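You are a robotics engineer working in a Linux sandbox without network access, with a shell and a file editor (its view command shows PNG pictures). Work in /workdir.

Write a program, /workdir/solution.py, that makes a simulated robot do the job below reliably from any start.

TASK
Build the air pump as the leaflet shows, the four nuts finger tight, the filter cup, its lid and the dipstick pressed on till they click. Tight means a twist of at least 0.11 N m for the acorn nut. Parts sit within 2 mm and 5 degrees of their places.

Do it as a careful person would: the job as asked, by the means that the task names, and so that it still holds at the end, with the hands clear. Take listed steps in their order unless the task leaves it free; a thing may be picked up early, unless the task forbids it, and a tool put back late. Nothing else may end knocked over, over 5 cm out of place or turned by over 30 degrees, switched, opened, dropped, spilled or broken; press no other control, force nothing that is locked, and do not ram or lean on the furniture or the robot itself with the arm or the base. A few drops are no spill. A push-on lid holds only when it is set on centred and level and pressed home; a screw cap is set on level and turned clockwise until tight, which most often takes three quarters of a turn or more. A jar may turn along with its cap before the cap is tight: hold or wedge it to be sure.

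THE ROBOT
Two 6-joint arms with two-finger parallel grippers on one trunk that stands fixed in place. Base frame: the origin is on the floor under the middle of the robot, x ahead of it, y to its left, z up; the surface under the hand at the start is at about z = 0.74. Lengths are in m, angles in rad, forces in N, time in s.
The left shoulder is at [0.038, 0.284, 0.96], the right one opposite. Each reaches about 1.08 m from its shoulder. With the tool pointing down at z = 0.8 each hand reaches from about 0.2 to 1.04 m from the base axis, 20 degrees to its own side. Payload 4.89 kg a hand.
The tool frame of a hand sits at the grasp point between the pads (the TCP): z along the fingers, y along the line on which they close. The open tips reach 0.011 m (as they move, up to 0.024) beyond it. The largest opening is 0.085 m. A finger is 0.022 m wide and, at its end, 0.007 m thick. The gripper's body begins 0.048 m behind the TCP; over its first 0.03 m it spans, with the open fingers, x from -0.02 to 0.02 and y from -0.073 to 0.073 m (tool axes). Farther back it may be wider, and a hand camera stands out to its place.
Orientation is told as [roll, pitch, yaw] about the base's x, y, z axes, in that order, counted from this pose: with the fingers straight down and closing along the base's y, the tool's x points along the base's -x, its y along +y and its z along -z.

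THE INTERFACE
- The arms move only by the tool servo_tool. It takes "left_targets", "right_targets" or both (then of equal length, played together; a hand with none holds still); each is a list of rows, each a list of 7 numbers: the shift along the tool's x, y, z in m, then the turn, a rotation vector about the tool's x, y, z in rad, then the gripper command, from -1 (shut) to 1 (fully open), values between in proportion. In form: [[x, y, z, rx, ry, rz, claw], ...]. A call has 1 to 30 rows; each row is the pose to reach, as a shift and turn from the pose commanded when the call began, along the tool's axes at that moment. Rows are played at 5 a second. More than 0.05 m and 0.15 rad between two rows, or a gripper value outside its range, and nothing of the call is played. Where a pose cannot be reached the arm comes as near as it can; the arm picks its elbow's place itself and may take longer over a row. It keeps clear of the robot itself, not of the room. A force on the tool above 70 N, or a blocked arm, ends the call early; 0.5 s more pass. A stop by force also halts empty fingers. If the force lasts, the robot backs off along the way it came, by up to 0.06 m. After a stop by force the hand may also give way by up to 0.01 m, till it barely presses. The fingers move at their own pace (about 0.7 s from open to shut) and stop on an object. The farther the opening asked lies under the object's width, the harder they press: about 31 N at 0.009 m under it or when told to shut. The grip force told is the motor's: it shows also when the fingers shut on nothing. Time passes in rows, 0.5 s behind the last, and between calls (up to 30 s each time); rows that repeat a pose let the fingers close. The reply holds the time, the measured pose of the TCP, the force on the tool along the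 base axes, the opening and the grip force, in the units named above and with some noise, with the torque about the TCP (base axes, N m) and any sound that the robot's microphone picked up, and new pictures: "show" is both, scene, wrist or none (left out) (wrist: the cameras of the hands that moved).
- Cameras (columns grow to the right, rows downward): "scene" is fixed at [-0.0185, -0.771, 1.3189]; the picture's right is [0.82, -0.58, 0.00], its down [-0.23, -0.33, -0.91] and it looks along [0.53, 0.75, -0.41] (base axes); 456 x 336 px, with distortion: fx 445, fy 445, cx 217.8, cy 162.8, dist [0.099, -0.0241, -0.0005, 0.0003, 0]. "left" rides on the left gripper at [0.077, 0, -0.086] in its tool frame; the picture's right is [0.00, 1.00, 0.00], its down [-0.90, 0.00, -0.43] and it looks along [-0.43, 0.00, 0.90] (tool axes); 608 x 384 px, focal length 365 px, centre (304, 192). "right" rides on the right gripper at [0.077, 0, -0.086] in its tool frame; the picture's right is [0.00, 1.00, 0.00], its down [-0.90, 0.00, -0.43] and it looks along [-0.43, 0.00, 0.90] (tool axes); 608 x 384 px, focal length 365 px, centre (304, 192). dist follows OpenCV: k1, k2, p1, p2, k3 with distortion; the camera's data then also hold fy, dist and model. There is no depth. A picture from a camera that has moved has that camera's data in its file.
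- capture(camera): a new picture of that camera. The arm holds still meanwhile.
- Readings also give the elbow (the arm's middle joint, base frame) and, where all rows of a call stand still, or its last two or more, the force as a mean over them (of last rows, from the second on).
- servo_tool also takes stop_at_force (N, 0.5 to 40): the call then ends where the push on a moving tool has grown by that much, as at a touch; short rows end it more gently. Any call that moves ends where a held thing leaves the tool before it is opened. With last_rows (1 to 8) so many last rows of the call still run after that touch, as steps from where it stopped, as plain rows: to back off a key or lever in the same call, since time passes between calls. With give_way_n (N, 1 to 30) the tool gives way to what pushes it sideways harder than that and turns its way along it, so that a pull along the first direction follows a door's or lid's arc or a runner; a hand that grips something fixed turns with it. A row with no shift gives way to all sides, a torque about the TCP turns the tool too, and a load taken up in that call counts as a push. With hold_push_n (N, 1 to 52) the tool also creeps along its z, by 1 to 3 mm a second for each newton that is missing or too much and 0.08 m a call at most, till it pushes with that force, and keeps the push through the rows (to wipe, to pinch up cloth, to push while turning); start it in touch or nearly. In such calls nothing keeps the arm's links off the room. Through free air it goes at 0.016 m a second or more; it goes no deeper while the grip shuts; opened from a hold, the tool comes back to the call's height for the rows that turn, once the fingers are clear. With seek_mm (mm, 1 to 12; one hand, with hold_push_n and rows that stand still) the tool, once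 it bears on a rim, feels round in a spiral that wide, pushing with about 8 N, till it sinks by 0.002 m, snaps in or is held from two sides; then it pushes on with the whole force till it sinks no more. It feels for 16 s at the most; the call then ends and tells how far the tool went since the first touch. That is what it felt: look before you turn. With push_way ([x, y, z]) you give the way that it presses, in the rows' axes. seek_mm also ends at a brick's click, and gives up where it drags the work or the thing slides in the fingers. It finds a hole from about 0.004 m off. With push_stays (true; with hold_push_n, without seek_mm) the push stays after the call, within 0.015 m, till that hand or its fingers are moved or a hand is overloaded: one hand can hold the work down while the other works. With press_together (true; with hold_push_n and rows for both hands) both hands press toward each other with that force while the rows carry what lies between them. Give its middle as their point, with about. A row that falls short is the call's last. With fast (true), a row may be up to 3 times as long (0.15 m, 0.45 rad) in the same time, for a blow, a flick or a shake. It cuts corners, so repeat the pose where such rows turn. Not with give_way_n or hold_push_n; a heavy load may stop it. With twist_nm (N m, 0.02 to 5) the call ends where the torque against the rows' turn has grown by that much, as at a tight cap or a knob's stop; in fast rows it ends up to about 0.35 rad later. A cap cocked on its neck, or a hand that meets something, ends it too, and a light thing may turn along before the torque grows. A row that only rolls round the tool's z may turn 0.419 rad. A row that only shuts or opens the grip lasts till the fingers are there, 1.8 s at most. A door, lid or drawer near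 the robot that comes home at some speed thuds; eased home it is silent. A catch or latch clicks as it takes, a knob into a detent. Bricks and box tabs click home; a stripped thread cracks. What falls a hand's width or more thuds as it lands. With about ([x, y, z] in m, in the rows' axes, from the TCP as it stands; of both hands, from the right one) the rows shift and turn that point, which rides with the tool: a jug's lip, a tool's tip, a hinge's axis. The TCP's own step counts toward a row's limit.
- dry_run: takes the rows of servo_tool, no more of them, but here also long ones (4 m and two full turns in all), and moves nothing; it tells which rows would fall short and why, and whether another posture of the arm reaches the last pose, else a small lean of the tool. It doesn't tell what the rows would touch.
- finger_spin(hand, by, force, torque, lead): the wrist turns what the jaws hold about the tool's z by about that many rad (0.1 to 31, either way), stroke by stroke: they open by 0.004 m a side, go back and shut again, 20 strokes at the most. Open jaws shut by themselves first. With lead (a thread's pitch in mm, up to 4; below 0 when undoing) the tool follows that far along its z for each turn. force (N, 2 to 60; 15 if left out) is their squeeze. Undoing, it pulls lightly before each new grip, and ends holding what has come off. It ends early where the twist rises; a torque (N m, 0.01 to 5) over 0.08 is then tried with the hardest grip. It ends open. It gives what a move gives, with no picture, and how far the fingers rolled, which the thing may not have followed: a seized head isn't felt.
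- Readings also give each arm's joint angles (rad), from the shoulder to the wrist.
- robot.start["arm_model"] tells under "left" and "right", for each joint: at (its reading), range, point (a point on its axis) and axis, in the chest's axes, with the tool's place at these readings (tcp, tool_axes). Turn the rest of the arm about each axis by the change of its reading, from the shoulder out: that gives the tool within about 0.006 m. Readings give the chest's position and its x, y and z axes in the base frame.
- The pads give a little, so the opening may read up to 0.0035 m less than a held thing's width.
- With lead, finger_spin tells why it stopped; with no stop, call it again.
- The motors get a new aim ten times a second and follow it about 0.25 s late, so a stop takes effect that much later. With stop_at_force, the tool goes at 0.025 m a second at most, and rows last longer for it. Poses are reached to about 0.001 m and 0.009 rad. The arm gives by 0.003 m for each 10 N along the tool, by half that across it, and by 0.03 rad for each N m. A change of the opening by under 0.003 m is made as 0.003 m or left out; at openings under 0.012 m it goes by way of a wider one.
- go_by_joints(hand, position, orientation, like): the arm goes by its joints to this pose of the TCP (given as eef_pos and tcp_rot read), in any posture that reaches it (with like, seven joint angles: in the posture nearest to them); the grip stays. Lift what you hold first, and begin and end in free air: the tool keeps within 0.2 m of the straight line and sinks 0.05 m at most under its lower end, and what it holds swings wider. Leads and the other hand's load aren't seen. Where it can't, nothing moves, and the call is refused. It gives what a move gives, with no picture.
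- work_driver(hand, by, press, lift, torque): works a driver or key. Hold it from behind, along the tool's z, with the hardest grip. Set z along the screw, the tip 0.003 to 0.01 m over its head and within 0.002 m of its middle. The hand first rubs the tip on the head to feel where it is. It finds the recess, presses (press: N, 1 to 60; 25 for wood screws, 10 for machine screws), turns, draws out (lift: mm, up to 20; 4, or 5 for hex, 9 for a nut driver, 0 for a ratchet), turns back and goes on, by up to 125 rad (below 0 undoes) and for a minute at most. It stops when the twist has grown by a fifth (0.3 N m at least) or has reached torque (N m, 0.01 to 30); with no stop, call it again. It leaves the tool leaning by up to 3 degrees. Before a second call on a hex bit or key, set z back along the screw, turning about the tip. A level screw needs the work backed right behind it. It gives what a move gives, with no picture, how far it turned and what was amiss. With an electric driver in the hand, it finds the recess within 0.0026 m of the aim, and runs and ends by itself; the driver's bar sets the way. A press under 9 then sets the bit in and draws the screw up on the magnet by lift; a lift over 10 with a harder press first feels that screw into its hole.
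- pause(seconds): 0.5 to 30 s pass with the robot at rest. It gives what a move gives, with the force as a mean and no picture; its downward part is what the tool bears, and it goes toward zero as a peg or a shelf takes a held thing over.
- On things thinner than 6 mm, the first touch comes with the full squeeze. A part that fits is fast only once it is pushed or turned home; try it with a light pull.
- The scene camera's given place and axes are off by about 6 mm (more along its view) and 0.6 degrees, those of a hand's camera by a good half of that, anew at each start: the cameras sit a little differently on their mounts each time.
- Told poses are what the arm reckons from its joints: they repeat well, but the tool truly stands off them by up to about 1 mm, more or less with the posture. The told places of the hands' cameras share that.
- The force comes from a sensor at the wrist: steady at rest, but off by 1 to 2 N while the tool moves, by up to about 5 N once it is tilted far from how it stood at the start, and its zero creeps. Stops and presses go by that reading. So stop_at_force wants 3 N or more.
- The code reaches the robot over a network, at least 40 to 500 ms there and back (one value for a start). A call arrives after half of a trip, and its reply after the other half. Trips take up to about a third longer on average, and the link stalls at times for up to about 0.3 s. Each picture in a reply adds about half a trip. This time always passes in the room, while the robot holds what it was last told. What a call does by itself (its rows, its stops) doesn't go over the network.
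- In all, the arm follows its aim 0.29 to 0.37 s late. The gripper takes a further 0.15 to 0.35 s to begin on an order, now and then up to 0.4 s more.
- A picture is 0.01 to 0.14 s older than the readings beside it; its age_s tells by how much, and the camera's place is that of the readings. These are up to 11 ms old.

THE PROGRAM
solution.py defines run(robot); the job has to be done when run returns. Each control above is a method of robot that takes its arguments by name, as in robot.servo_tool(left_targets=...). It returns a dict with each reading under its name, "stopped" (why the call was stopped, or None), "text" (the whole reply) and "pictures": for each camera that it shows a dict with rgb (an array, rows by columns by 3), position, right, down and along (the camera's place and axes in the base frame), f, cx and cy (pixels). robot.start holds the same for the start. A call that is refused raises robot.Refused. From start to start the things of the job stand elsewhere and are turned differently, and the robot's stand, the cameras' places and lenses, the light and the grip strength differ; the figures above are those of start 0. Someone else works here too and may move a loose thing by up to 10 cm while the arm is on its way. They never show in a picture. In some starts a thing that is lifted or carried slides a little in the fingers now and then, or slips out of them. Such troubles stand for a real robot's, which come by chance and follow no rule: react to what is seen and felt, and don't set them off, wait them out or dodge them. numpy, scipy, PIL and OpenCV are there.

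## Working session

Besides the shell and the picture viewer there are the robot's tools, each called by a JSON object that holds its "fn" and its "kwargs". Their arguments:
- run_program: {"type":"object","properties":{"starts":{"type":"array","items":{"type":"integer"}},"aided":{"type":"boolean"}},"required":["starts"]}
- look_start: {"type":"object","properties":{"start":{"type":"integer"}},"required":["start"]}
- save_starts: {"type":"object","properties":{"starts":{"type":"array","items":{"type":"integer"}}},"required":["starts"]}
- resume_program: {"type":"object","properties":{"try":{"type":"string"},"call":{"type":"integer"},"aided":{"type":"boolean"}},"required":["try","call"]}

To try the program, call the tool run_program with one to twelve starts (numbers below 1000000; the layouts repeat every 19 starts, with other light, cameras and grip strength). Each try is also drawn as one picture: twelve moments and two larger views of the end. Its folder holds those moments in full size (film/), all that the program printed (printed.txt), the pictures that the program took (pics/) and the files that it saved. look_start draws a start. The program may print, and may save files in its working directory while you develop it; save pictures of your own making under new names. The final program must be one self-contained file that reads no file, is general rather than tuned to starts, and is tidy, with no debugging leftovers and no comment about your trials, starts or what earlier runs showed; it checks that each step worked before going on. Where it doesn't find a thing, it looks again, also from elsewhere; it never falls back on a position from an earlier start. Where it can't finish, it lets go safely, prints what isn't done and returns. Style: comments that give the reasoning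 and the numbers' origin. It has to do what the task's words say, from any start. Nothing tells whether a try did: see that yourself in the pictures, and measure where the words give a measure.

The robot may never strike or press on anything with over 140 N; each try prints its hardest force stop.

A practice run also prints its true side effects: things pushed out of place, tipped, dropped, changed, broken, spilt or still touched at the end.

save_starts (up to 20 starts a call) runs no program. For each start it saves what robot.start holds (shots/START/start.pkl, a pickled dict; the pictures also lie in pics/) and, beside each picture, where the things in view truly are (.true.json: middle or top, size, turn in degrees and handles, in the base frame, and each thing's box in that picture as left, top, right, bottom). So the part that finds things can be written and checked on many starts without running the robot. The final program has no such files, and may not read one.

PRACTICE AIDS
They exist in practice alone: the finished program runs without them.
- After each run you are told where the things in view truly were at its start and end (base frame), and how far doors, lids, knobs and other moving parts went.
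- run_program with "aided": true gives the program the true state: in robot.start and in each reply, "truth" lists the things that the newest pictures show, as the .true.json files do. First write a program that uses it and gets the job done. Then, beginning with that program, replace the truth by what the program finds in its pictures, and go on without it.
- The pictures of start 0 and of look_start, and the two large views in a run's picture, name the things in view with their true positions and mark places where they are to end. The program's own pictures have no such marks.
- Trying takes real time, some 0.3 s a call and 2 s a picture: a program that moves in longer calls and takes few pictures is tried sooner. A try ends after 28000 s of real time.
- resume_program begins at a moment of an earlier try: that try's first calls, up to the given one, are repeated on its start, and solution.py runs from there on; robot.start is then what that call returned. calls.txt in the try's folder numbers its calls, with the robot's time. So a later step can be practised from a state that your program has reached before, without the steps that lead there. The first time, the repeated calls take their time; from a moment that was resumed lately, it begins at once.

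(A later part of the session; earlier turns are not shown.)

```bash
cd /workdir && cat src/a_geometry.py src/b_arm.py
```

```text
"""Builds the air pump of the leaflet with two arms and their hand cameras.

The program measures the pump and its own camera mounts, surveys the bench, and then takes the
leaflet's steps in order. Each part is found, looked at closely, gripped, looked at again in the
fingers, set in by feel and checked in a last picture. Lengths are in m, angles in rad, forces in N.
Sizes of parts, bench fittings and gripper were measured in calibrated hand-camera pictures.
"""
import dataclasses
import functools
import itertools
import math

import cv2
import numpy as np
from scipy.spatial import ConvexHull
from scipy.spatial.transform import Rotation

MM = 0.001
DEG = np.pi / 180
UP = np.array([0.0, 0.0, 1.0])
DOWNWARD = np.diag([-1.0, 1.0, -1.0])      # the tool's axes at roll = pitch = yaw = 0


class Failed(Exception):
    """A step cannot be done; the message tells why."""


class Mishap(Exception):
    """A move met something or the part left the fingers; the step may be tried again."""


# ---------------------------------------------------------------------------------------------
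# Geometry. A pose is a 4 x 4 matrix.
# ---------------------------------------------------------------------------------------------
def pose(position=(0, 0, 0), axes=None):
    result = np.eye(4)
    result[:3, 3] = position
    if axes is not None:
        result[:3, :3] = axes
    return result


def turn(x=0.0, y=0.0, z=0.0):
    """The rotation matrix of a rotation vector."""
    return cv2.Rodrigues(np.array([x, y, z], float))[0]


UPRIGHT, ON_SIDE, UPSIDE_DOWN = np.eye(3), turn(x=np.pi / 2), turn(x=np.pi)


def rotation_vector(axes):
    return Rotation.from_matrix(axes).as_rotvec()


def inverse(frame):
    return pose(-frame[:3, :3].T @ frame[:3, 3], frame[:3, :3].T)


def apply(frame, points):
    return np.asarray(points, float) @ frame[:3, :3].T + frame[:3, 3]


def shifted(frame, shift):
    return pose(frame[:3, 3] + shift, frame[:3, :3])


def backed(frame, distance):
    """A tool pose drawn back along its fingers."""
    return shifted(frame, -distance * frame[:3, 2])


def unit(vector):
    return vector / (np.linalg.norm(vector, axis=-1, keepdims=True) + 1e-12)


def heading(angle):
    return np.array([math.cos(angle), math.sin(angle), 0.0])


def bearing(vector):
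    return math.atan2(vector[1], vector[0])


def wrap(angle, period=2 * np.pi):
    return (angle + period / 2) % period - period / 2


def angle_between(a, b):
    return np.arccos(np.clip(unit(a) @ unit(b), -1, 1))


def tool_axes(side, lean=0.0):
    """Fingers down, the camera toward the bearing `side`, the hand leaning that way by `lean`."""
    return turn(z=side + np.pi) @ turn(y=-lean) @ DOWNWARD


class Solids:
    """Boxes with rounded upright edges (a full rounding makes a cylinder) to keep clear of.

    With `slack` they count as that much smaller all round.
    """

    def __init__(self, items, slack=0.0):
        self.slack = slack
        self.into = np.array([inverse(frame) for frame, _, _ in items])
        self.middle = np.array([frame[:3, 3] for frame, _, _ in items])
        self.half = np.array([half for _, half, _ in items], float)
        self.rounding = np.array([rounding for _, _, rounding in items], float)

    def distances(self, points, which=slice(None)):
        """Signed distances, solids by points."""
        into, half, rounding = self.into[which], self.half[which], self.rounding[which, None]
        local = np.abs(points @ into[:, :3, :3].transpose(0, 2, 1) + into[:, None, :3, 3])
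        x, y, z = (local - half[:, None]).transpose(2, 0, 1)
        x, y = x + rounding, y + rounding
        side = np.hypot(np.maximum(x, 0), np.maximum(y, 0)) + np.minimum(np.maximum(x, y), 0) - rounding
        return np.hypot(np.maximum(side, 0), np.maximum(z, 0)) + np.minimum(np.maximum(side, z), 0) + self.slack

    def clearance(self, balls):
        """The least gap to a set of balls (x, y, z, radius), or to each of a stack of sets; 3 cm at most."""
        flat = balls.reshape(-1, 4)
        low, high = flat[:, :3].min(0), flat[:, :3].max(0)
        extent = math.dist(low, high) / 2 + flat[:, 3].max()
        near = np.flatnonzero(self.distances((low + high)[None] / 2)[:, 0] < extent + 0.03)
        gaps = (self.distances(flat[:, :3], near) - flat[:, 3]).min(0, initial=0.03)
        return gaps.reshape(balls.shape[:-1]).min(-1)

    def hide(self, eye, points):
        """Which of the points lie behind a solid; the last 6 mm before a point are not tested."""
        points = np.atleast_2d(points)
        ends = points + 6 * MM * unit(eye - points)
        samples = ends[:, None] + (eye - ends)[:, None] * np.linspace(0, 1, 40)[:, None] ** 1.5
        return (self.distances(samples.reshape(-1, 3)).min(0).reshape(len(points), -1) < 0).any(1)


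def block(frame, x, y, z, rounding=0.0):
    """A solid given by its ranges in mm along the axes of `frame`."""
    low, high = np.array([x, y, z], float).T * MM
    return frame @ pose((low + high) / 2), (high - low) / 2, rounding * MM


def post(frame, x, y, radius, z):
    return block(frame, (x - radius, x + radius), (y - radius, y + radius), z, radius)


def box_balls(x, y, z, spacing, radius):
    """Balls over the surface of a box that is given by its ranges; everything in mm."""
    ticks = [np.linspace(low, high, int(np.ceil((high - low) / spacing)) + 1) for low, high in (x, y, z)]
    grid = np.stack(np.meshgrid(*ticks, indexing="ij"), -1)
    shell = np.ones(grid.shape[:3], bool)
    shell[1:-1, 1:-1, 1:-1] = False
    return np.c_[grid[shell], np.full(shell.sum(), radius)] * MM


def rod_balls(start, end, radius, count):
    start, end = np.append(start, radius), np.append(end, radius)
    return start + (end - start) * (np.arange(count) / (count - 1))[:, None]


def moved_balls(frames, balls):
    """Balls carried to a pose, or to each of a stack of poses."""
    moved = np.empty(frames.shape[:-2] + balls.shape)
    moved[..., :3] = balls[:, :3] @ frames[..., :3, :3].swapaxes(-1, -2) + frames[..., None, :3, 3]
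    moved[..., 3] = balls[:, 3]
    return moved
# ---------------------------------------------------------------------------------------------
# The arms
# ---------------------------------------------------------------------------------------------
OPEN = 0.085
# Link lengths of robot.start["arm_model"]: upper arm, forearm, the wrist's side offset, the link
# between the wrist joints, and from the last of them to the TCP.
UPPER_ARM, FOREARM, WRIST_OFFSET, WRIST_LINK, TOOL_LENGTH = 0.425, 0.392, 0.134, 0.1, 0.242
GIVE = 0.0003       # m a newton by which the arm yields along the tool; half of that across it
# The joint ranges, less a margin that also keeps the elbow and the wrist from lying straight.
# Swung inward by more than 1 rad, an arm would come near the other one's shoulder.
JOINT_RANGES = [(-2.0, 1.02), (-1.3, 1.9), (0.2, 2.82), (-1.1, 4.7), (0.3, 2.8), (-3.02, 3.02)]
# The hand camera's nominal place in the tool frame; its columns are right, down and along.
CAMERA_MOUNT = pose((0.0768, 0, -0.0866), turn(y=-25.45 * DEG) @ turn(z=90 * DEG))


def tip_reach(gap):
    """How far the finger tips stand beyond the TCP: each swings on a link 57.5 mm long."""
    return np.sqrt(0.0575 ** 2 - (gap / 2 - 0.0057) ** 2) - 0.033


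@functools.lru_cache(maxsize=64)
def gripper_balls(gap):
    """The hand in the tool frame, in groups. The radii are the safety margins."""
    g, tip = gap / MM / 2, tip_reach(gap) / MM
    finger = np.vstack([box_balls((-11, 11), (g, g + 7.5), (tip - 38, tip), 7.6, 0.3),
                        box_balls((-8, 8), (g + 14, g + 14), (tip - 38, tip - 7), 8, 1)])
    links = np.vstack([box_balls((-19, 19), (g, g + 22), (tip - 42, tip - 42), 13, 3),
                       box_balls((-19, 19), (g + 33, g + 33), (tip - 52, tip - 52), 10, 4),
                       box_balls((-19, 19), (47 + 0.6 * g,) * 2, (-60, -60), 10, 5),
                       box_balls((-19, 19), (60 + 0.25 * g,) * 2, (-95, -75), 10, 5)])
    mirror = np.array([1, -1, 1, 1])
    body = np.vstack([box_balls((-20, 20), (-40, 40), (-85, -63), 14, 6),
                      box_balls((-54, -35), (-18, 18), (-119, -84), 12, 7),     # the box opposite the camera
                      box_balls((66, 98), (-22, 22), (-114, -84), 12, 7),       # the camera
                      rod_balls((0.04, 0, -0.125), (0.07, 0, -0.11), 0.02, 3),  # its bracket
                      rod_balls((0, 0, -0.12), (0, 0, -0.26), 0.047, 7)])
    return [np.vstack([finger, finger * mirror]), np.vstack([links, links * mirror]), body]


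class Arm:
    """One arm: its kinematics, its commanded pose and its moves."""

    def __init__(self, robot, name):
        self.robot, self.name = robot, name
        self.side = 1 if name == "left" else -1
        # The left arm is the right one's mirror image, so one set of formulas serves both.
        self.mirror = np.diag([1.0, -self.side, 1.0, 1.0])
        shoulder = np.add(robot.start["chest position"], robot.start["arm_model"][name]["point"][0])
        self.shoulder = apply(self.mirror, shoulder)
        self.reply = robot.start
        self.offset = np.zeros(3)      # added to its readings, so that both arms agree on the pump's place
        self.mount = CAMERA_MOUNT
        self.aim = self.measured
        self.opening = self.gap
        self.sureness = 0              # free moves since the commanded pose was last unknown
        self.load = None               # balls round the held part, in the tool frame
        self.unloaded = np.zeros(3)
        self.bound_for = self.aim      # the goal of its last travel
        self.shunned = []              # goals that led to a mishap
        self.clicks = 0                # how many were heard in its moves

    def reading(self, what):
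        return self.reply[f"{self.name}_{what}"]

    @property
    def measured(self):
        axes = Rotation.from_euler("xyz", self.reading("tcp_rot")).as_matrix() @ DOWNWARD
        return pose(self.offset + self.reading("eef_pos"), axes)

    @property
    def gap(self):
        return self.reading("finger_gap")

    def joints(self, tool, margin=0.0):
        """The six joint angles for a tool pose, elbow up, or None where it is out of reach."""
        tool = self.mirror @ tool @ self.mirror
        wrist = tool[:3, 3] - TOOL_LENGTH * tool[:3, 2] - self.shoulder
        radius = math.hypot(wrist[0], wrist[1])
        if radius < WRIST_OFFSET + 0.08:
            return None
        pan = bearing(wrist) - math.asin(WRIST_OFFSET / radius)
        out, across = (np.array([heading(pan), heading(pan + np.pi / 2)]) @ tool[:3, :3]).tolist()
        pitch = math.atan2(-out[2], -tool[2, 2])
        link = [math.cos(pitch) * out[axis] - math.sin(pitch) * tool[2, axis] for axis in (0, 1)]
        far = math.sqrt(radius ** 2 - WRIST_OFFSET ** 2) - WRIST_LINK * math.cos(pitch)
        high = wrist[2] + WRIST_LINK * math.sin(pitch)
        bend = (far ** 2 + high ** 2 - UPPER_ARM ** 2 - FOREARM ** 2) / (2 * UPPER_ARM * FOREARM)
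        if abs(bend) >= 1:
            return None
        elbow = math.acos(bend)
        lift = math.atan2(far, high) - math.atan2(FOREARM * math.sin(elbow), UPPER_ARM + FOREARM * bend)
        angles = (pan, lift, elbow, lift + elbow - pitch, math.acos(max(-1, min(1, across[2]))),
                  math.atan2(link[1], -link[0]))
        inside = all(low + margin < angle < high - margin for angle, (low, high) in zip(angles, JOINT_RANGES))
        return np.array(angles) if inside else None

    def forward(self, angles):
        """The tool pose at these joint angles, and balls round the forearm and the wrist."""
        pan, lift, elbow, tilt, swing, roll = angles
        out, across = heading(pan), heading(pan + np.pi / 2)

        def limb(angle):
            return math.sin(angle) * out + math.cos(angle) * UP

        pitch = lift + elbow - tilt
        link = limb(pitch + np.pi / 2)
        z = math.cos(swing) * across - math.sin(swing) * limb(pitch)
        third = -math.cos(swing) * limb(pitch) - math.sin(swing) * across
        x, y = -math.cos(roll) * link - math.sin(roll) * third, math.sin(roll) * link - math.cos(roll) * third
        bend = self.shoulder + UPPER_ARM * limb(lift)
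        end = bend + FOREARM * limb(lift + elbow)
        first = end + WRIST_OFFSET * across
        second = first + WRIST_LINK * link
        tool = pose(second + TOOL_LENGTH * z, np.array([x, y, z]).T)
        balls = np.vstack([rod_balls(bend, end, 0.06, 8), rod_balls(end - 0.02 * across, first, 0.06, 5),
                           rod_balls(first - 0.02 * link, second, 0.055, 4)])
        return self.mirror @ tool @ self.mirror, moved_balls(self.mirror, balls)

    def clearance(self, tool, hand, solids):
        """The least gap of the hand (groups of balls) and the arm to the solids; -1 if out of reach."""
        angles = self.joints(tool)
        if angles is None:
            return -1.0
        links = self.forward(angles)[1]
        # The hand must not fold back onto its own forearm either.
        body = apply(tool, [(0, 0, 0), (0, 0, -0.08), (0.08, 0, -0.1)])
        least = 1.0 if np.linalg.norm(body[:, None] - links[:10, :3], axis=2).min() > 0.12 else -1.0
        for balls in [moved_balls(tool, group) for group in hand] + [links]:
            least = min(least, solids.clearance(balls))
            if least < -0.01:
                break
        return least

    def strain(self, tool):
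        """How awkward a pose is: 0 with a level wrist and a well bent elbow, more where it went wrong before."""
        angles = self.joints(tool, 0.08)     # the margin leaves room for small moves from there
        if angles is None:
            return np.inf
        pan, lift, elbow, tilt, swing, roll = angles.tolist()
        tried = sum(math.dist(tool[:3, 3], other[:3, 3]) < 0.08 and np.linalg.norm(tool - other) < 0.6
                    for other in self.shunned)
        if tried > 2:
            return np.inf
        return ((lift + elbow - tilt) ** 2 + 0.5 * (swing - np.pi / 2) ** 2 + 0.03 * roll ** 2
                + 2 * max(0.0, 0.8 - elbow, pan - 0.7) + max(0.0, elbow - 2.4) + 4 * tried)

    def escape(self, end, height, hand, solids):
        """The corners of a free way up to a height: upright, along the fingers, with a step aside or slanting off."""
        def free(a, b):
            return all(self.clearance(tool, hand, solids) > least for tool in line(a, b, 0.018)[1:])

        rise = height - end[2, 3]
        if rise < MM:
            return [end]
        least = min(0.003, self.clearance(end, hand, solids) - 0.002)
        ways = [UP, -end[:3, 2] / max(0.4, -end[2, 2])]
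        sides = [heading(side) for side in np.arange(8) * np.pi / 4]
        for first in [min(rise, 0.03) * way for way in ways] + [0.005 * UP + 0.035 * side for side in sides]:
            bend = shifted(end, first)
            for second in ways + [UP + 0.4 * side for side in sides] if free(end, bend) else ():
                top = shifted(bend, max(0, rise - first[2]) * second)
                if self.clearance(top, hand, solids) > 0.01 and free(bend, top):
                    return [end, bend, top]
        return None

    def path(self, start, goal, solids):
        """Legs of free poses from the start to the goal: direct if that is clear, else up, across and down."""
        def room(tool):
            return self.clearance(tool, hand, solids)

        def across(a, b):
            """A way by the joints. It keeps 12 mm off, but near its ends it may be as tight as they are."""
            first, last = self.joints(a), self.joints(b)
            count = int(max(np.abs(last - first) / (0.03, 0.04, 0.05, 0.08, 0.08, 0.12))) + 2
            poses = [self.forward(angles)[0] for angles in np.linspace(first, last, count)]
            ends = [(end[:3, 3], room(end) - 0.002) for end in (a, b)]
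            free = all(room(tool) > min(0.012, *(gap + 0.1 * math.dist(tool[:3, 3], end) for end, gap in ends))
                       for tool in poses[count // 2:] + poses[:count // 2])
            return poses if free else None

        if self.joints(start) is None or self.joints(goal) is None:
            return None
        hand = gripper_balls(self.opening) + ([] if self.load is None else [self.load])
        for height in min(start[2, 3], goal[2, 3]) + np.array([0, 0.04, 0.08, 0.13, 0.18, 0.24, 0.3, 0.36]):
            up = self.escape(start, height, hand, solids)
            down = up and self.escape(goal, height, hand, solids)
            over = down and across(up[-1], down[-1])
            if over:
                return [up, over, down[::-1]]
        return None

    def travel(self, goal, solids):
        """Goes to a pose through free air."""
        self.bound_for = goal
        legs = self.path(self.aim, goal, solids)
        if legs is None:
            # Between two awkward postures the way leads by an easy one, high over the bench.
            easy = pose((0.55, 0.25 * self.side, 1.1), DOWNWARD)
            halves = self.path(self.aim, easy, solids), self.path(easy, goal, solids)
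            if None in halves:
                self.shunned += [goal] * 2
                raise Mishap(f"the {self.name} hand has no free way")
            legs = halves[0] + halves[1]
        rows = []
        for leg in legs:
            rows.append(leg[0])     # the lagging arm would cut the corner, so it is given a row's time here
            for before, tool in zip(leg, leg[1:]):
                if not small_step(rows[-1], tool) and before is not rows[-1]:
                    rows.append(before)
            rows += leg[1:][-1:]
        self.move(*rows[1:])

    def play(self, poses, **options):
        """Plays up to 30 poses as one call and keeps track of the commanded pose."""
        back = inverse(self.aim)
        claw = float(np.clip(2 * self.opening / OPEN - 1, -1, 1))
        rows = [[*map(float, (back @ tool)[:3, 3]), *map(float, rotation_vector((back @ tool)[:3, :3])), claw]
                for tool in poses]
        self.note(self.robot.servo_tool(**{self.name + "_targets": rows}, **options))
        if not self.reply["stopped"]:
            self.aim = poses[-1]
            return False
        # After a stop the commanded pose lies on the rows' line, as far along as the tool got.
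        passed = [tool for a, b in zip([self.aim] + poses, poses) for tool in line(a, b, 0.2 * MM, 0.002)]
        here = self.measured
        self.aim = min(passed, key=lambda tool: np.linalg.norm(tool[:3, 3] - here[:3, 3])
                       + 0.01 * np.linalg.norm(tool[:3, :3] - here[:3, :3]))
        return True

    def note(self, reply):
        self.reply = reply
        self.clicks += any(sound in str(reply.get("heard")) for sound in ("snap", "click"))

    def move(self, *poses, step=0.04):
        """Straight moves that are to meet nothing."""
        rows = [tool for a, b in zip((self.aim,) + poses, poses) for tool in line(a, b, step)[1:]]
        # Twenty rows turn by less than half a turn, past which a rotation vector would flip.
        for first in range(0, len(rows), 20):
            if self.play(rows[first:first + 20]):
                self.sureness = 0
                raise Mishap(f"the {self.name} hand was stopped: {self.reply['stopped']}")
        arrived = len(line(self.aim, self.measured, 0.01, 0.06)) == 2
        self.anchor()
        if not arrived:
            raise Mishap(f"the {self.name} hand fell short")

    def anchor(self):
        """Ties the commanded pose to the readings; for free air only, where the arm is not bent.

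        The arm comes to rest on a grid of about 1 mm and 9 mrad, so one reading is a poor guess of
        the commanded pose. The readings are averaged, the more the longer nothing has upset it.
        """
        error = inverse(self.aim) @ self.measured
        if np.linalg.norm(error[:3, 3]) > 2.5 * MM or np.linalg.norm(rotation_vector(error[:3, :3])) > 0.02:
            self.sureness = 0
        self.sureness += 1
        self.aim = self.aim @ pose(error[:3, 3] * max(0.25, 1 / self.sureness),
                                   turn(*rotation_vector(error[:3, :3]) * max(0.1, 1 / self.sureness)))

    def settle(self, goal, within=0.5 * MM):
        """Goes to a pose close by, and tries up to three times for the nearest point of the grid."""
        self.move(goal)
        for _ in range(3):
            error = goal[:3, 3] - self.measured[:3, 3]
            if np.hypot(*error[:2]) < within and abs(error[2]) < 2 * within:
                break
            self.play([shifted(self.aim, 0.8 * error)])

    def feel(self, shift, force, step=4 * MM):
        """Moves in a straight line till the push has grown by `force`; tells whether it did."""
        rows = line(self.aim, shifted(self.aim, shift), step)[1:]
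        return any(self.play(rows[first:first + 30], stop_at_force=force) for first in range(0, len(rows), 30))

    def grip(self, opening):
        self.opening = float(np.clip(opening, 0, OPEN))
        self.play([self.aim])

    def force(self):
        """The force on the tool at rest."""
        self.play([self.aim] * 2)
        return np.array(self.reading("mean force"))

    def tare(self):
        """Notes what the sensor reads in free air, as that changes with the load and the hand's tilt."""
        self.unloaded = self.force()

    def ease(self):
        """Takes back a push, so that the hand does not spring when it lets go."""
        for _ in range(4):
            push = self.force() - self.unloaded
            if np.linalg.norm(push) < 2.5:
                break
            along = self.aim[:3, 2]
            self.play([shifted(self.aim, 0.5 * GIVE * (push + (push @ along) * along))])
        # The arm is no longer bent, so it stands where it is told to.
        self.aim, self.sureness = pose(self.measured[:3, 3], self.aim[:3, :3]), 0

    def press(self, force, **options):
        """Pushes straight down with a force; the push stays till it is eased."""
        aim = self.aim
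        self.play([aim] * 6, hold_push_n=force, push_way=[float(part) for part in -aim[2, :3]], **options)
        self.aim = aim

    def picture(self):
        """A view from the hand's camera, once the arm has come to rest."""
        self.play([self.aim] * 2, show="wrist")
        return HandView(self.reply["pictures"][self.name], self.measured[:3, 3], self.gap, self.mount)

    def rebase(self, shift):
        self.offset = self.offset + shift
        self.aim = shifted(self.aim, shift)


def line(a, b, step, swing=0.14):
    """Poses from a to b, both included, no more than `step` and `swing` apart."""
    shift, rotation = b[:3, 3] - a[:3, 3], rotation_vector(a[:3, :3].T @ b[:3, :3])
    count = max(1, int(np.ceil(max(np.linalg.norm(shift) / step, np.linalg.norm(rotation) / swing))))
    return [pose(a[:3, 3] + share * shift, a[:3, :3] @ turn(*share * rotation))
            for share in np.linspace(0, 1, count + 1)]


def small_step(a, b):
    return len(line(a, b, 0.04)) == 2
```

```bash
cd /workdir && cat src/c_vision.py
```

```text
# ---------------------------------------------------------------------------------------------
# Seeing. Things are measured by fitting the edges of their shapes to the edges in pictures.
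# ---------------------------------------------------------------------------------------------
def ring(diameter, z, x=0.0, y=0.0, corners=24):
    """A level circle, or a regular polygon; in mm like all outlines."""
    angles = np.arange(corners) * 2 * np.pi / corners
    return np.c_[x + diameter / 2 * np.cos(angles), y + diameter / 2 * np.sin(angles), np.full(corners, z)]


def slab(width, length, rounding, z, x=0.0, y=0.0):
    """A level rectangle with rounded corners."""
    points = []
    for quarter, (right, ahead) in enumerate([(1, 1), (-1, 1), (-1, -1), (1, -1)]):
        for angle in (quarter + np.linspace(0, 1, 4)) * np.pi / 2:
            points.append((x + right * (width / 2 - rounding) + rounding * np.cos(angle),
                           y + ahead * (length / 2 - rounding) + rounding * np.sin(angle), z))
    return np.array(points)


def prism(outline, top):
    return np.vstack([outline, np.c_[outline[:, :2], np.full(len(outline), top)]])


def lathe(*steps, x=0.0, y=0.0):
    """A round body from pairs of diameter and height."""
    return np.vstack([ring(diameter, z, x, y) for diameter, z in steps])


class Shape:
    """Convex bodies, whose outlines show, and rims drawn on them.

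    `holes` are rims that have another colour inside; `screens` are bodies that only hide.
    """

    def __init__(self, bodies, rims=(), holes=(), screens=()):
        self.bodies = [np.array(body, float) * MM for body in bodies]
        self.holes = [np.array(hole, float) * MM for hole in holes]
        self.rims = [np.array(rim, float) * MM for rim in rims] + self.holes
        self.planes = [np.unique(ConvexHull(body).equations.round(6), axis=0)
                       for body in self.bodies + [np.array(body, float) * MM for body in screens]]
        self.corners = np.vstack(self.bodies + self.rims)

    def hides(self, eye, points, margin=0.25 * MM):
        """Which points lie behind or in a body that is shrunk by `margin`; all in the shape's frame."""
        hidden = np.zeros(len(points), bool)
        for planes in self.planes:
            start = points @ planes[:, :3].T + planes[:, 3] + margin
            rate = planes[:, :3] @ eye + planes[:, 3] + margin - start
            crossing = -start / np.where(np.abs(rate) < 1e-9, 1e-9, rate)
            enter = np.where(rate < -1e-9, crossing, 0).max(1, initial=0)
            leave = np.where(rate > -1e-9, crossing, 1).min(1, initial=1)
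            hidden |= enter < leave
        return hidden

    def edges(self, view, frame, spacing=2.0):
        """Points on the edges that face the camera, `spacing` pixels apart, and their directions."""
        loops = list(self.rims)
        for body in self.bodies:
            pixels = view.pixels(apply(frame, body)).astype(np.float32)
            loops.append(body[cv2.convexHull(pixels, returnPoints=False)[:, 0]])
        points, directions = [], []
        for loop in loops:
            loop = np.vstack([loop, loop[:1]])
            run = np.r_[0, np.cumsum(np.linalg.norm(np.diff(view.pixels(apply(frame, loop)), axis=0), axis=1))]
            count = int(np.clip(run[-1] / spacing, 6, 300))
            place = np.interp((np.arange(count) + 0.5) / count * run[-1], run, np.arange(len(loop)))
            side = np.minimum(place.astype(int), len(loop) - 2)
            directions.append(loop[side + 1] - loop[side])
            points.append(loop[side] + (place - side)[:, None] * directions[-1])
        points, directions = np.vstack(points), unit(np.vstack(directions))
        shown = ~self.hides(apply(inverse(frame), view.eye), points)
        return apply(frame, points[shown]), directions[shown] @ frame[:3, :3].T


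def sample(image, pixels):
    """The image's values at fractional pixels, an array of any shape that ends in (column, row)."""
    grid = pixels.astype(np.float32).reshape(len(pixels), -1, 2)
    values = cv2.remap(image, grid, None, cv2.INTER_LINEAR, borderMode=cv2.BORDER_CONSTANT)
    return values.reshape(pixels.shape[:-1] + image.shape[2:])


# Ranges of hue (degrees, -60 to 300), saturation and brightness, with the bench top as grey 1.
PAINTS = {
    "green": ((130, 175), (0.2, 1), (0.3, 9)),
    "red": ((-12, 7), (0.4, 1), (0.15, 9)),
    "orange": ((6, 18), (0.58, 1), (0.4, 9)),
    "copper": ((15, 33), (0.48, 1), (0.3, 9)),          # the board's wood has its hue, but is paler
    "wood": ((14, 32), (0.25, 0.52), (0.3, 9)),
    "brass": ((30, 65), (0.36, 1), (0.15, 9)),          # also the yellow of element and dipstick
    "blue": ((195, 240), (0.5, 1), (0.2, 9)),
    "pump blue": ((203, 230), (0.25, 0.7), (0.2, 1.2)),
    "black": ((-60, 300), (0, 0.35), (0, 0.48)),
    "dark grey": ((-60, 300), (0, 0.25), (0.2, 0.62)),
    "glint": ((-60, 300), (0, 0.5), (1.5, 9)),          # a shiny face that mirrors the lamp
    "metal": ((-60, 300), (0, 0.27), (0.52, 9)),
}


class View:
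    """A picture with its camera's pose. `rgb` is balanced so that the bench top is a grey of 128."""

    def __init__(self, rgb, camera, focal, centre, free):
        self.rgb, self.camera, self.focal, self.centre, self.free = rgb, camera, focal, centre, free
        self.slope = [cv2.Scharr(rgb, cv2.CV_32F, dx, 1 - dx, scale=1 / 32) for dx in (1, 0)]
        # Most of a picture is plain, so the median slope is the grain; an edge has to stand out of it.
        slopes = np.linalg.norm(self.slope[0][::3, ::3], axis=2)[free[::3, ::3] > 0]
        self.faint = 2.0 + 2 * float(np.median(np.append(slopes, 1)))
        self.masks = {}

    @property
    def eye(self):
        return self.camera[:3, 3]

    def paint(self, name):
        """1 where the picture has this colour, else 0."""
        if name not in self.masks:
            hsv = cv2.cvtColor(self.rgb / 128, cv2.COLOR_RGB2HSV)
            hsv[..., 0] = (hsv[..., 0] + 60) % 360 - 60
            low, high = np.transpose(PAINTS[name])
            self.masks[name] = ((hsv >= low) & (hsv <= high)).all(2) * self.free
        return self.masks[name]

    def outline(self, shape, frame, corner=(0, 0), size=None):
        """The shape drawn into a window of the picture: 1 in its holes, 2 on the rest of it."""
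        drawing = np.zeros(self.free.shape if size is None else size[::-1], np.uint8)
        for value, loops in ((2, shape.bodies), (1, shape.holes)):
            for loop in loops:
                sixteenths = np.clip((self.pixels(apply(frame, loop)) - corner) * 16, -5e4, 5e4).astype(np.int32)
                cv2.fillConvexPoly(drawing, cv2.convexHull(sixteenths), value, shift=4)
        return drawing

    def window(self, shape, frame, paint):
        """The shape's drawing with 8 pixels round it, and the free, painted and glinting pixels there."""
        pixels = np.clip(self.pixels(apply(frame, shape.corners)), -200, 800)
        corner = np.floor(pixels.min(0)).astype(int) - 8
        size = tuple(map(int, np.ceil(pixels.max(0)) + 8 - corner))
        return self.outline(shape, frame, corner, size), *(
            cv2.warpAffine(mask, np.c_[np.eye(2), -corner], size)
            for mask in (self.free, self.paint(paint), self.paint("glint")))

    def colouring(self, shape, frame, paint):
        """The paint's share inside a shape and in a margin round it."""
        drawing, free, painted, glint = self.window(shape, frame, paint)
        inside = cv2.erode(drawing, np.ones((3, 3))) == 2
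        near, wide = (cv2.dilate(drawing, np.ones((width, width))) > 0 for width in (5, 13))
        # Glints may be of any colour, so they count little against the paint.
        counted = (free - 0.8 * glint * (1 - painted))[inside].sum()
        return painted[inside].sum() / max(counted, 1), painted[wide & ~near].sum() / max((wide & ~near).sum(), 1)

    def centred(self, shape, frame, paint):
        """The pose shifted level, so that the shape lies on the middle of its patch of paint."""
        for _ in range(2):
            drawing, free, painted, glint = self.window(shape, frame, paint)
            patch = np.argwhere((painted > 0) & (cv2.dilate(drawing, np.ones((7, 7))) > 0) | (glint * drawing > 0))
            drawn = np.argwhere(drawing * free == 2)
            if len(patch) and len(drawn):
                pixel = self.pixels(frame[:3, 3]) + (patch.mean(0) - drawn.mean(0))[::-1]
                frame = pose(self.on_level(pixel, frame[2, 3]), frame[:3, :3])
        return frame

    def pixels(self, points):
        local = (np.asarray(points) - self.eye) @ self.camera[:3, :3]
        return self.centre + self.focal * local[..., :2] / np.maximum(local[..., 2:], 0.005)

    def on_level(self, pixels, height):
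        """Where the rays through these pixels meet a level plane."""
        flat = (np.asarray(pixels, float) - self.centre) / self.focal
        rays = np.concatenate([flat, np.ones(flat.shape[:-1] + (1,))], -1) @ self.camera[:3, :3].T
        return self.eye + rays * (height - self.eye[2]) / np.minimum(rays[..., 2:], -0.05)

    def match(self, shape, frame, spread):
        """Pairs the shape's edges with the picture's, searching about twice `spread` pixels each way.

        Gives the points; how many pixels each moves across its edge per m; how many pixels off
        the picture's edge lies; and how distinct that edge is, from 0 to 1.
        """
        points, directions = shape.edges(self, frame)
        pixels = self.pixels(points)
        shown = sample(self.free, pixels) > 0.5 if len(points) else np.zeros(0, bool)
        points, directions, pixels = points[shown], directions[shown], pixels[shown]
        if not len(points):
            return points, points, np.zeros(0), np.zeros(0)
        along = unit(self.pixels(points + 0.1 * MM * directions) - pixels)
        normal = along[:, ::-1] * (1, -1)
        reach = int(2 * spread + 2)
        offsets = np.arange(-reach, reach + 1)
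        grid = pixels[:, None] + offsets[:, None] * normal[:, None]
        dx, dy = (sample(slope, grid) for slope in self.slope)
        power = ((dx * normal[:, 0, None, None] + dy * normal[:, 1, None, None]) ** 2).sum(2)
        # An edge that runs another way than the shape's counts for less.
        strength = np.sqrt(power) * power / ((dx ** 2 + dy ** 2).sum(2) + 1e-6)
        before, here, after = strength[:, :-2], strength[:, 1:-1], strength[:, 2:]
        peak = offsets[1:-1] + np.clip(0.5 * (after - before) / np.maximum(2 * here - before - after, 1e-6), -0.5, 0.5)
        distinct = np.where((here >= before) & (here >= after), here ** 2 / (here ** 2 + self.faint ** 2), 0)
        distinct *= sample(self.free, grid)[:, 1:-1]
        best = np.argmax(distinct * here ** 0.3 * np.exp(-0.5 * (peak / spread) ** 2), 1)
        index = np.arange(len(points)), best
        depth = (points - self.eye) @ self.camera[:3, 2]
        local = np.c_[normal * self.focal, -((pixels - self.centre) * normal).sum(1)] / depth[:, None]
        return points, local @ self.camera[:3, :3].T, peak[index], distinct[index]

    def support(self, shape, frame):
        """The share of the shape's edges that the picture shows within a pixel."""
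        _, _, off, distinct = self.match(shape, frame, 1.0)
        return float((distinct * np.exp(-0.5 * off ** 2)).sum() / max(len(off), 1))

    def scan(self, shape, frame):
        """How well the shape's edges agree with the picture's when its origin is put at each pixel.

        The outline is only slid, not drawn anew, so this serves for shifts that are small, or level
        in a view from straight above.
        """
        points, directions = shape.edges(self, frame, 1.5)
        pixels = self.pixels(points)
        along = unit(self.pixels(points + 0.1 * MM * directions) - pixels) @ (1, 1j)
        spots = np.rint(pixels - self.pixels(frame[:3, 3])).astype(int)
        low, high = np.minimum(spots.min(0), 0), np.maximum(spots.max(0), 0)
        stencil = np.zeros((high - low + 1)[::-1], complex)
        np.add.at(stencil, tuple((spots - low).T[::-1]), -along ** 2 / len(spots))
        return sum(cv2.filter2D(field, -1, part.astype(np.float32), anchor=tuple(map(int, -low)),
                                borderType=cv2.BORDER_CONSTANT)
                   for field, part in zip(self.grain, (stencil.real, stencil.imag)))

    def grain(self):
        """The edges' directions as cosine and sine of twice their angle, so that the sign drops out."""
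        dx, dy = self.slope
        scale = self.free / ((dx ** 2 + dy ** 2).sum(2) + 2 * self.faint ** 2)
        return [cv2.GaussianBlur(part * scale, (0, 0), 0.8) for part in ((dx ** 2 - dy ** 2).sum(2), 2 * (dx * dy).sum(2))]

    def slide(self, shape, frame, reach):
        """The pose shifted across the picture, by up to `reach` pixels, to where its edges agree best."""
        scores = self.scan(shape, frame)
        shifts = np.dstack(np.indices(scores.shape)[::-1]) - self.pixels(frame[:3, 3])
        near = np.linalg.norm(shifts, axis=2) <= reach
        if not near.any():
            return frame
        depth = (frame[:3, 3] - self.eye) @ self.camera[:3, 2]
        return shifted(frame, self.camera[:3, :2] @ shifts[near][scores[near].argmax()] * depth / self.focal)


class HandView(View):
    """A hand camera's picture, with the tool pose and the opening at which it was taken."""

    def __init__(self, picture, position, gap, mount):
        # The camera's axes are told more steadily than the tool's angles, so they give the turn.
        left, _, right = np.linalg.svd(np.c_[picture["right"], picture["down"], picture["along"]])
        self.tool, self.gap = pose(position, left @ right @ CAMERA_MOUNT[:3, :3].T), gap
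        rgb = cv2.GaussianBlur(picture["rgb"].astype(np.float32), (0, 0), 0.7)
        logs = np.log(rgb[::4, ::4].reshape(-1, 3) + 4)
        grey = (np.ptp(logs, axis=1) < 0.3) & (logs.mean(1) > np.log(60))
        if grey.any():
            rgb *= 128 / np.exp(np.median(logs[grey], 0))
        free = np.pad(np.ones(np.subtract(rgb.shape[:2], 6), np.float32), 3)
        centre = np.array([picture["cx"], picture["cy"]]) - 0.5          # pixels count from their middles
        super().__init__(rgb, self.tool @ mount, picture["f"], centre, free)

    def mask_fingers(self):
        drawing = self.outline(finger_shape(self.gap, whole=True), self.tool)
        self.free = self.free * (cv2.dilate(drawing, np.ones((5, 5))) == 0)
        self.masks.clear()
        return self


def finger_shape(gap, whole=False):
    """The two pads in the tool frame; `whole` adds what carries them."""
    def box(x, y, z):
        return np.array(list(itertools.product(x, y, z)), float)

    tip = [(side * (7.6 + 3 * np.cos(angle)), -3.6 + 3 * np.sin(angle))
           for side in (1, -1) for angle in np.linspace(0, np.pi / 2, 4)]
    bodies = [np.array([(x, y, z) for x, z in tip + [(10.6, -37.2), (-10.6, -37.2)] for y in (0.15, 7.25)])]
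    if whole:
        bodies += [box((-11, 11), (0, 7.5), (-38, 0)), box((-8, 8), (7, 14), (-45, -7)),
                   np.vstack([box((-14, 14), (3, 22), (-60, -35)), box((-14, 14), (3, 45), (-60, -48))])]
    side_face = box((10.6,), (2.1, 7.25), (-37.2, -3.6))[[0, 1, 3, 2]]
    place = np.array([0, gap / 2, tip_reach(gap)]) / MM
    return Shape(*([(loop + place) * (1, side, 1) for loop in loops for side in (1, -1)]
                   for loops in (bodies, [side_face])))


FAR = 100.0         # from this high there is no perspective to speak of


def overhead(views, low, high, height, pitch):
    """The views pieced together as one from far above, true for what lies at this height."""
    x, y = np.meshgrid(np.arange(low[0], high[0], pitch), np.arange(high[1], low[1], -pitch))
    points = np.dstack([x, y, np.full(x.shape, height)])
    rgb, source, nearest = np.zeros(points.shape, np.float32), np.zeros(x.shape, np.uint8), np.full(x.shape, 9.0)
    for number, view in enumerate(views, 1):
        pixels = view.pixels(points)
        # Each spot is taken from the view that sees it most nearly from above.
        slant = np.linalg.norm(points - view.eye, axis=2) / (view.eye[2] - height)
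        take = (sample(view.free, pixels) > 0.99) & (slant < nearest)
        rgb[take], source[take], nearest[take] = sample(view.rgb, pixels)[take], number, slant[take]
    seams = cv2.morphologyEx(source, cv2.MORPH_GRADIENT, np.ones((3, 3))) > 0
    return View(rgb, pose((low[0], high[1], height + FAR), UPSIDE_DOWN), FAR / pitch, np.zeros(2),
                ((source > 0) & ~seams).astype(np.float32))


def peaks(scores, least, apart, most):
    """The pixels of a score map's highest local maxima."""
    rows, columns = np.nonzero((scores > least) & (scores >= cv2.dilate(scores, np.ones((apart, apart)))))
    found = []
    for index in np.argsort(-scores[rows, columns]):
        pixel = np.array([columns[index], rows[index]])
        if all(np.abs(pixel - other).max() > apart / 2 for other in found):
            found.append(pixel)
            if len(found) == most:
                break
    return found


def twist_rows(points, slopes, pivot):
    """How the edges move in the picture per shift and per turn about `pivot`."""
    return np.c_[slopes, np.cross(points - pivot, slopes)]


def weigh(off, distinct, spread):
    """Edges that lie far off are likely other edges, and count for little."""
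    return distinct / (1 + (off / (0.7 * spread)) ** 2) ** 2


def fit(shape, frame, views, play, spreads=(3, 2, 1.5, 1, 1), axes=UPRIGHT):
    """Moves a pose till the shape's edges lie on the pictures' edges.

    `play` tells by how much it may be off, along and about the three `axes`; 0 holds it.
    """
    freedom, moved = np.kron(np.eye(2), axes) * play, np.zeros(6)
    for spread in spreads:
        normal, pull = np.eye(6), -moved
        for view in views:
            points, slopes, off, distinct = view.match(shape, frame, spread)
            rows = twist_rows(points, slopes, frame[:3, 3]) @ freedom
            weighted = rows.T * weigh(off, distinct, spread)
            normal, pull = normal + weighted @ rows, pull + weighted @ off
        step = np.linalg.solve(normal, pull)
        moved += step
        step = freedom @ step
        frame = pose(frame[:3, 3] + step[:3], turn(*step[3:]) @ frame[:3, :3])
    return frame


def rough_mount(views):
    """The camera's place on the hand to about 1 mm, from where the open fingers show."""
    # The fingers stay where they are from view to view, while the edges behind them fade in the mean.
    first = views[0]
    view = View(np.mean([each.rgb for each in views], 0), np.eye(4), first.focal, first.centre, first.free)
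    fingers, tries = finger_shape(first.gap), []
    for depth in np.arange(-18, 19, 2) * MM:
        tool = view.slide(fingers, view.slide(fingers, pose((0, 0, depth)) @ inverse(CAMERA_MOUNT), 60), 15)
        tries.append(fit(fingers, tool, [view], (0.003, 0.003, 0.003, 0, 0, 0.005), (4, 3, 2, 1.5, 1)))
    return inverse(max(tries, key=lambda tool: view.support(fingers, tool)))


def calibrate(shape, frame, views):
    """Fits an upright thing's pose and the camera's mount together, to the thing and the fingers."""
    play = np.array([0.01, 0.01, 0.01, 0, 0, 0.05, 0.004, 0.004, 0.004, 0.008, 0.008, 0.008])
    moved, fingers, mount = np.zeros(12), finger_shape(views[0].gap), rough_mount(views)
    for number, spread in enumerate((1.5, 1.5, 2, 1.5, 1, 1, 1)):
        normal, pull = np.eye(12), -moved
        for view in views:
            view.camera = view.tool @ mount
            for seen, at, loose in ((shape, frame, 1), (fingers, view.tool, 0)):
                # At first the outline may lie nearer to wrong edges than to its own, so these are
                # picked where it suits each view alone.
                suited = at
                if number < 2 and loose:
                    suited = fit(seen, view.slide(seen, at, 25), [view], (0.005,) * 3 + (0.01,) * 3)
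                points, slopes, off, distinct = view.match(seen, suited, spread)
                drawn = apply(at @ inverse(suited), points)
                camera_rows = -twist_rows(drawn, slopes, view.eye) @ np.kron(np.eye(2), view.camera[:3, :3])
                rows = np.c_[loose * twist_rows(drawn, slopes, frame[:3, 3]), camera_rows] * play
                weighted = rows.T * weigh(off, distinct, spread)
                normal, pull = normal + weighted @ rows, pull + weighted @ (off + ((points - drawn) * slopes).sum(1))
        step = np.linalg.solve(normal, pull)
        moved += step
        step *= play
        frame = pose(frame[:3, 3] + step[:3], turn(*step[3:6]) @ frame[:3, :3])
        mount = mount @ pose(step[6:9], turn(*step[9:]))
    for view in views:
        view.camera = view.tool @ mount
    return frame, mount
```

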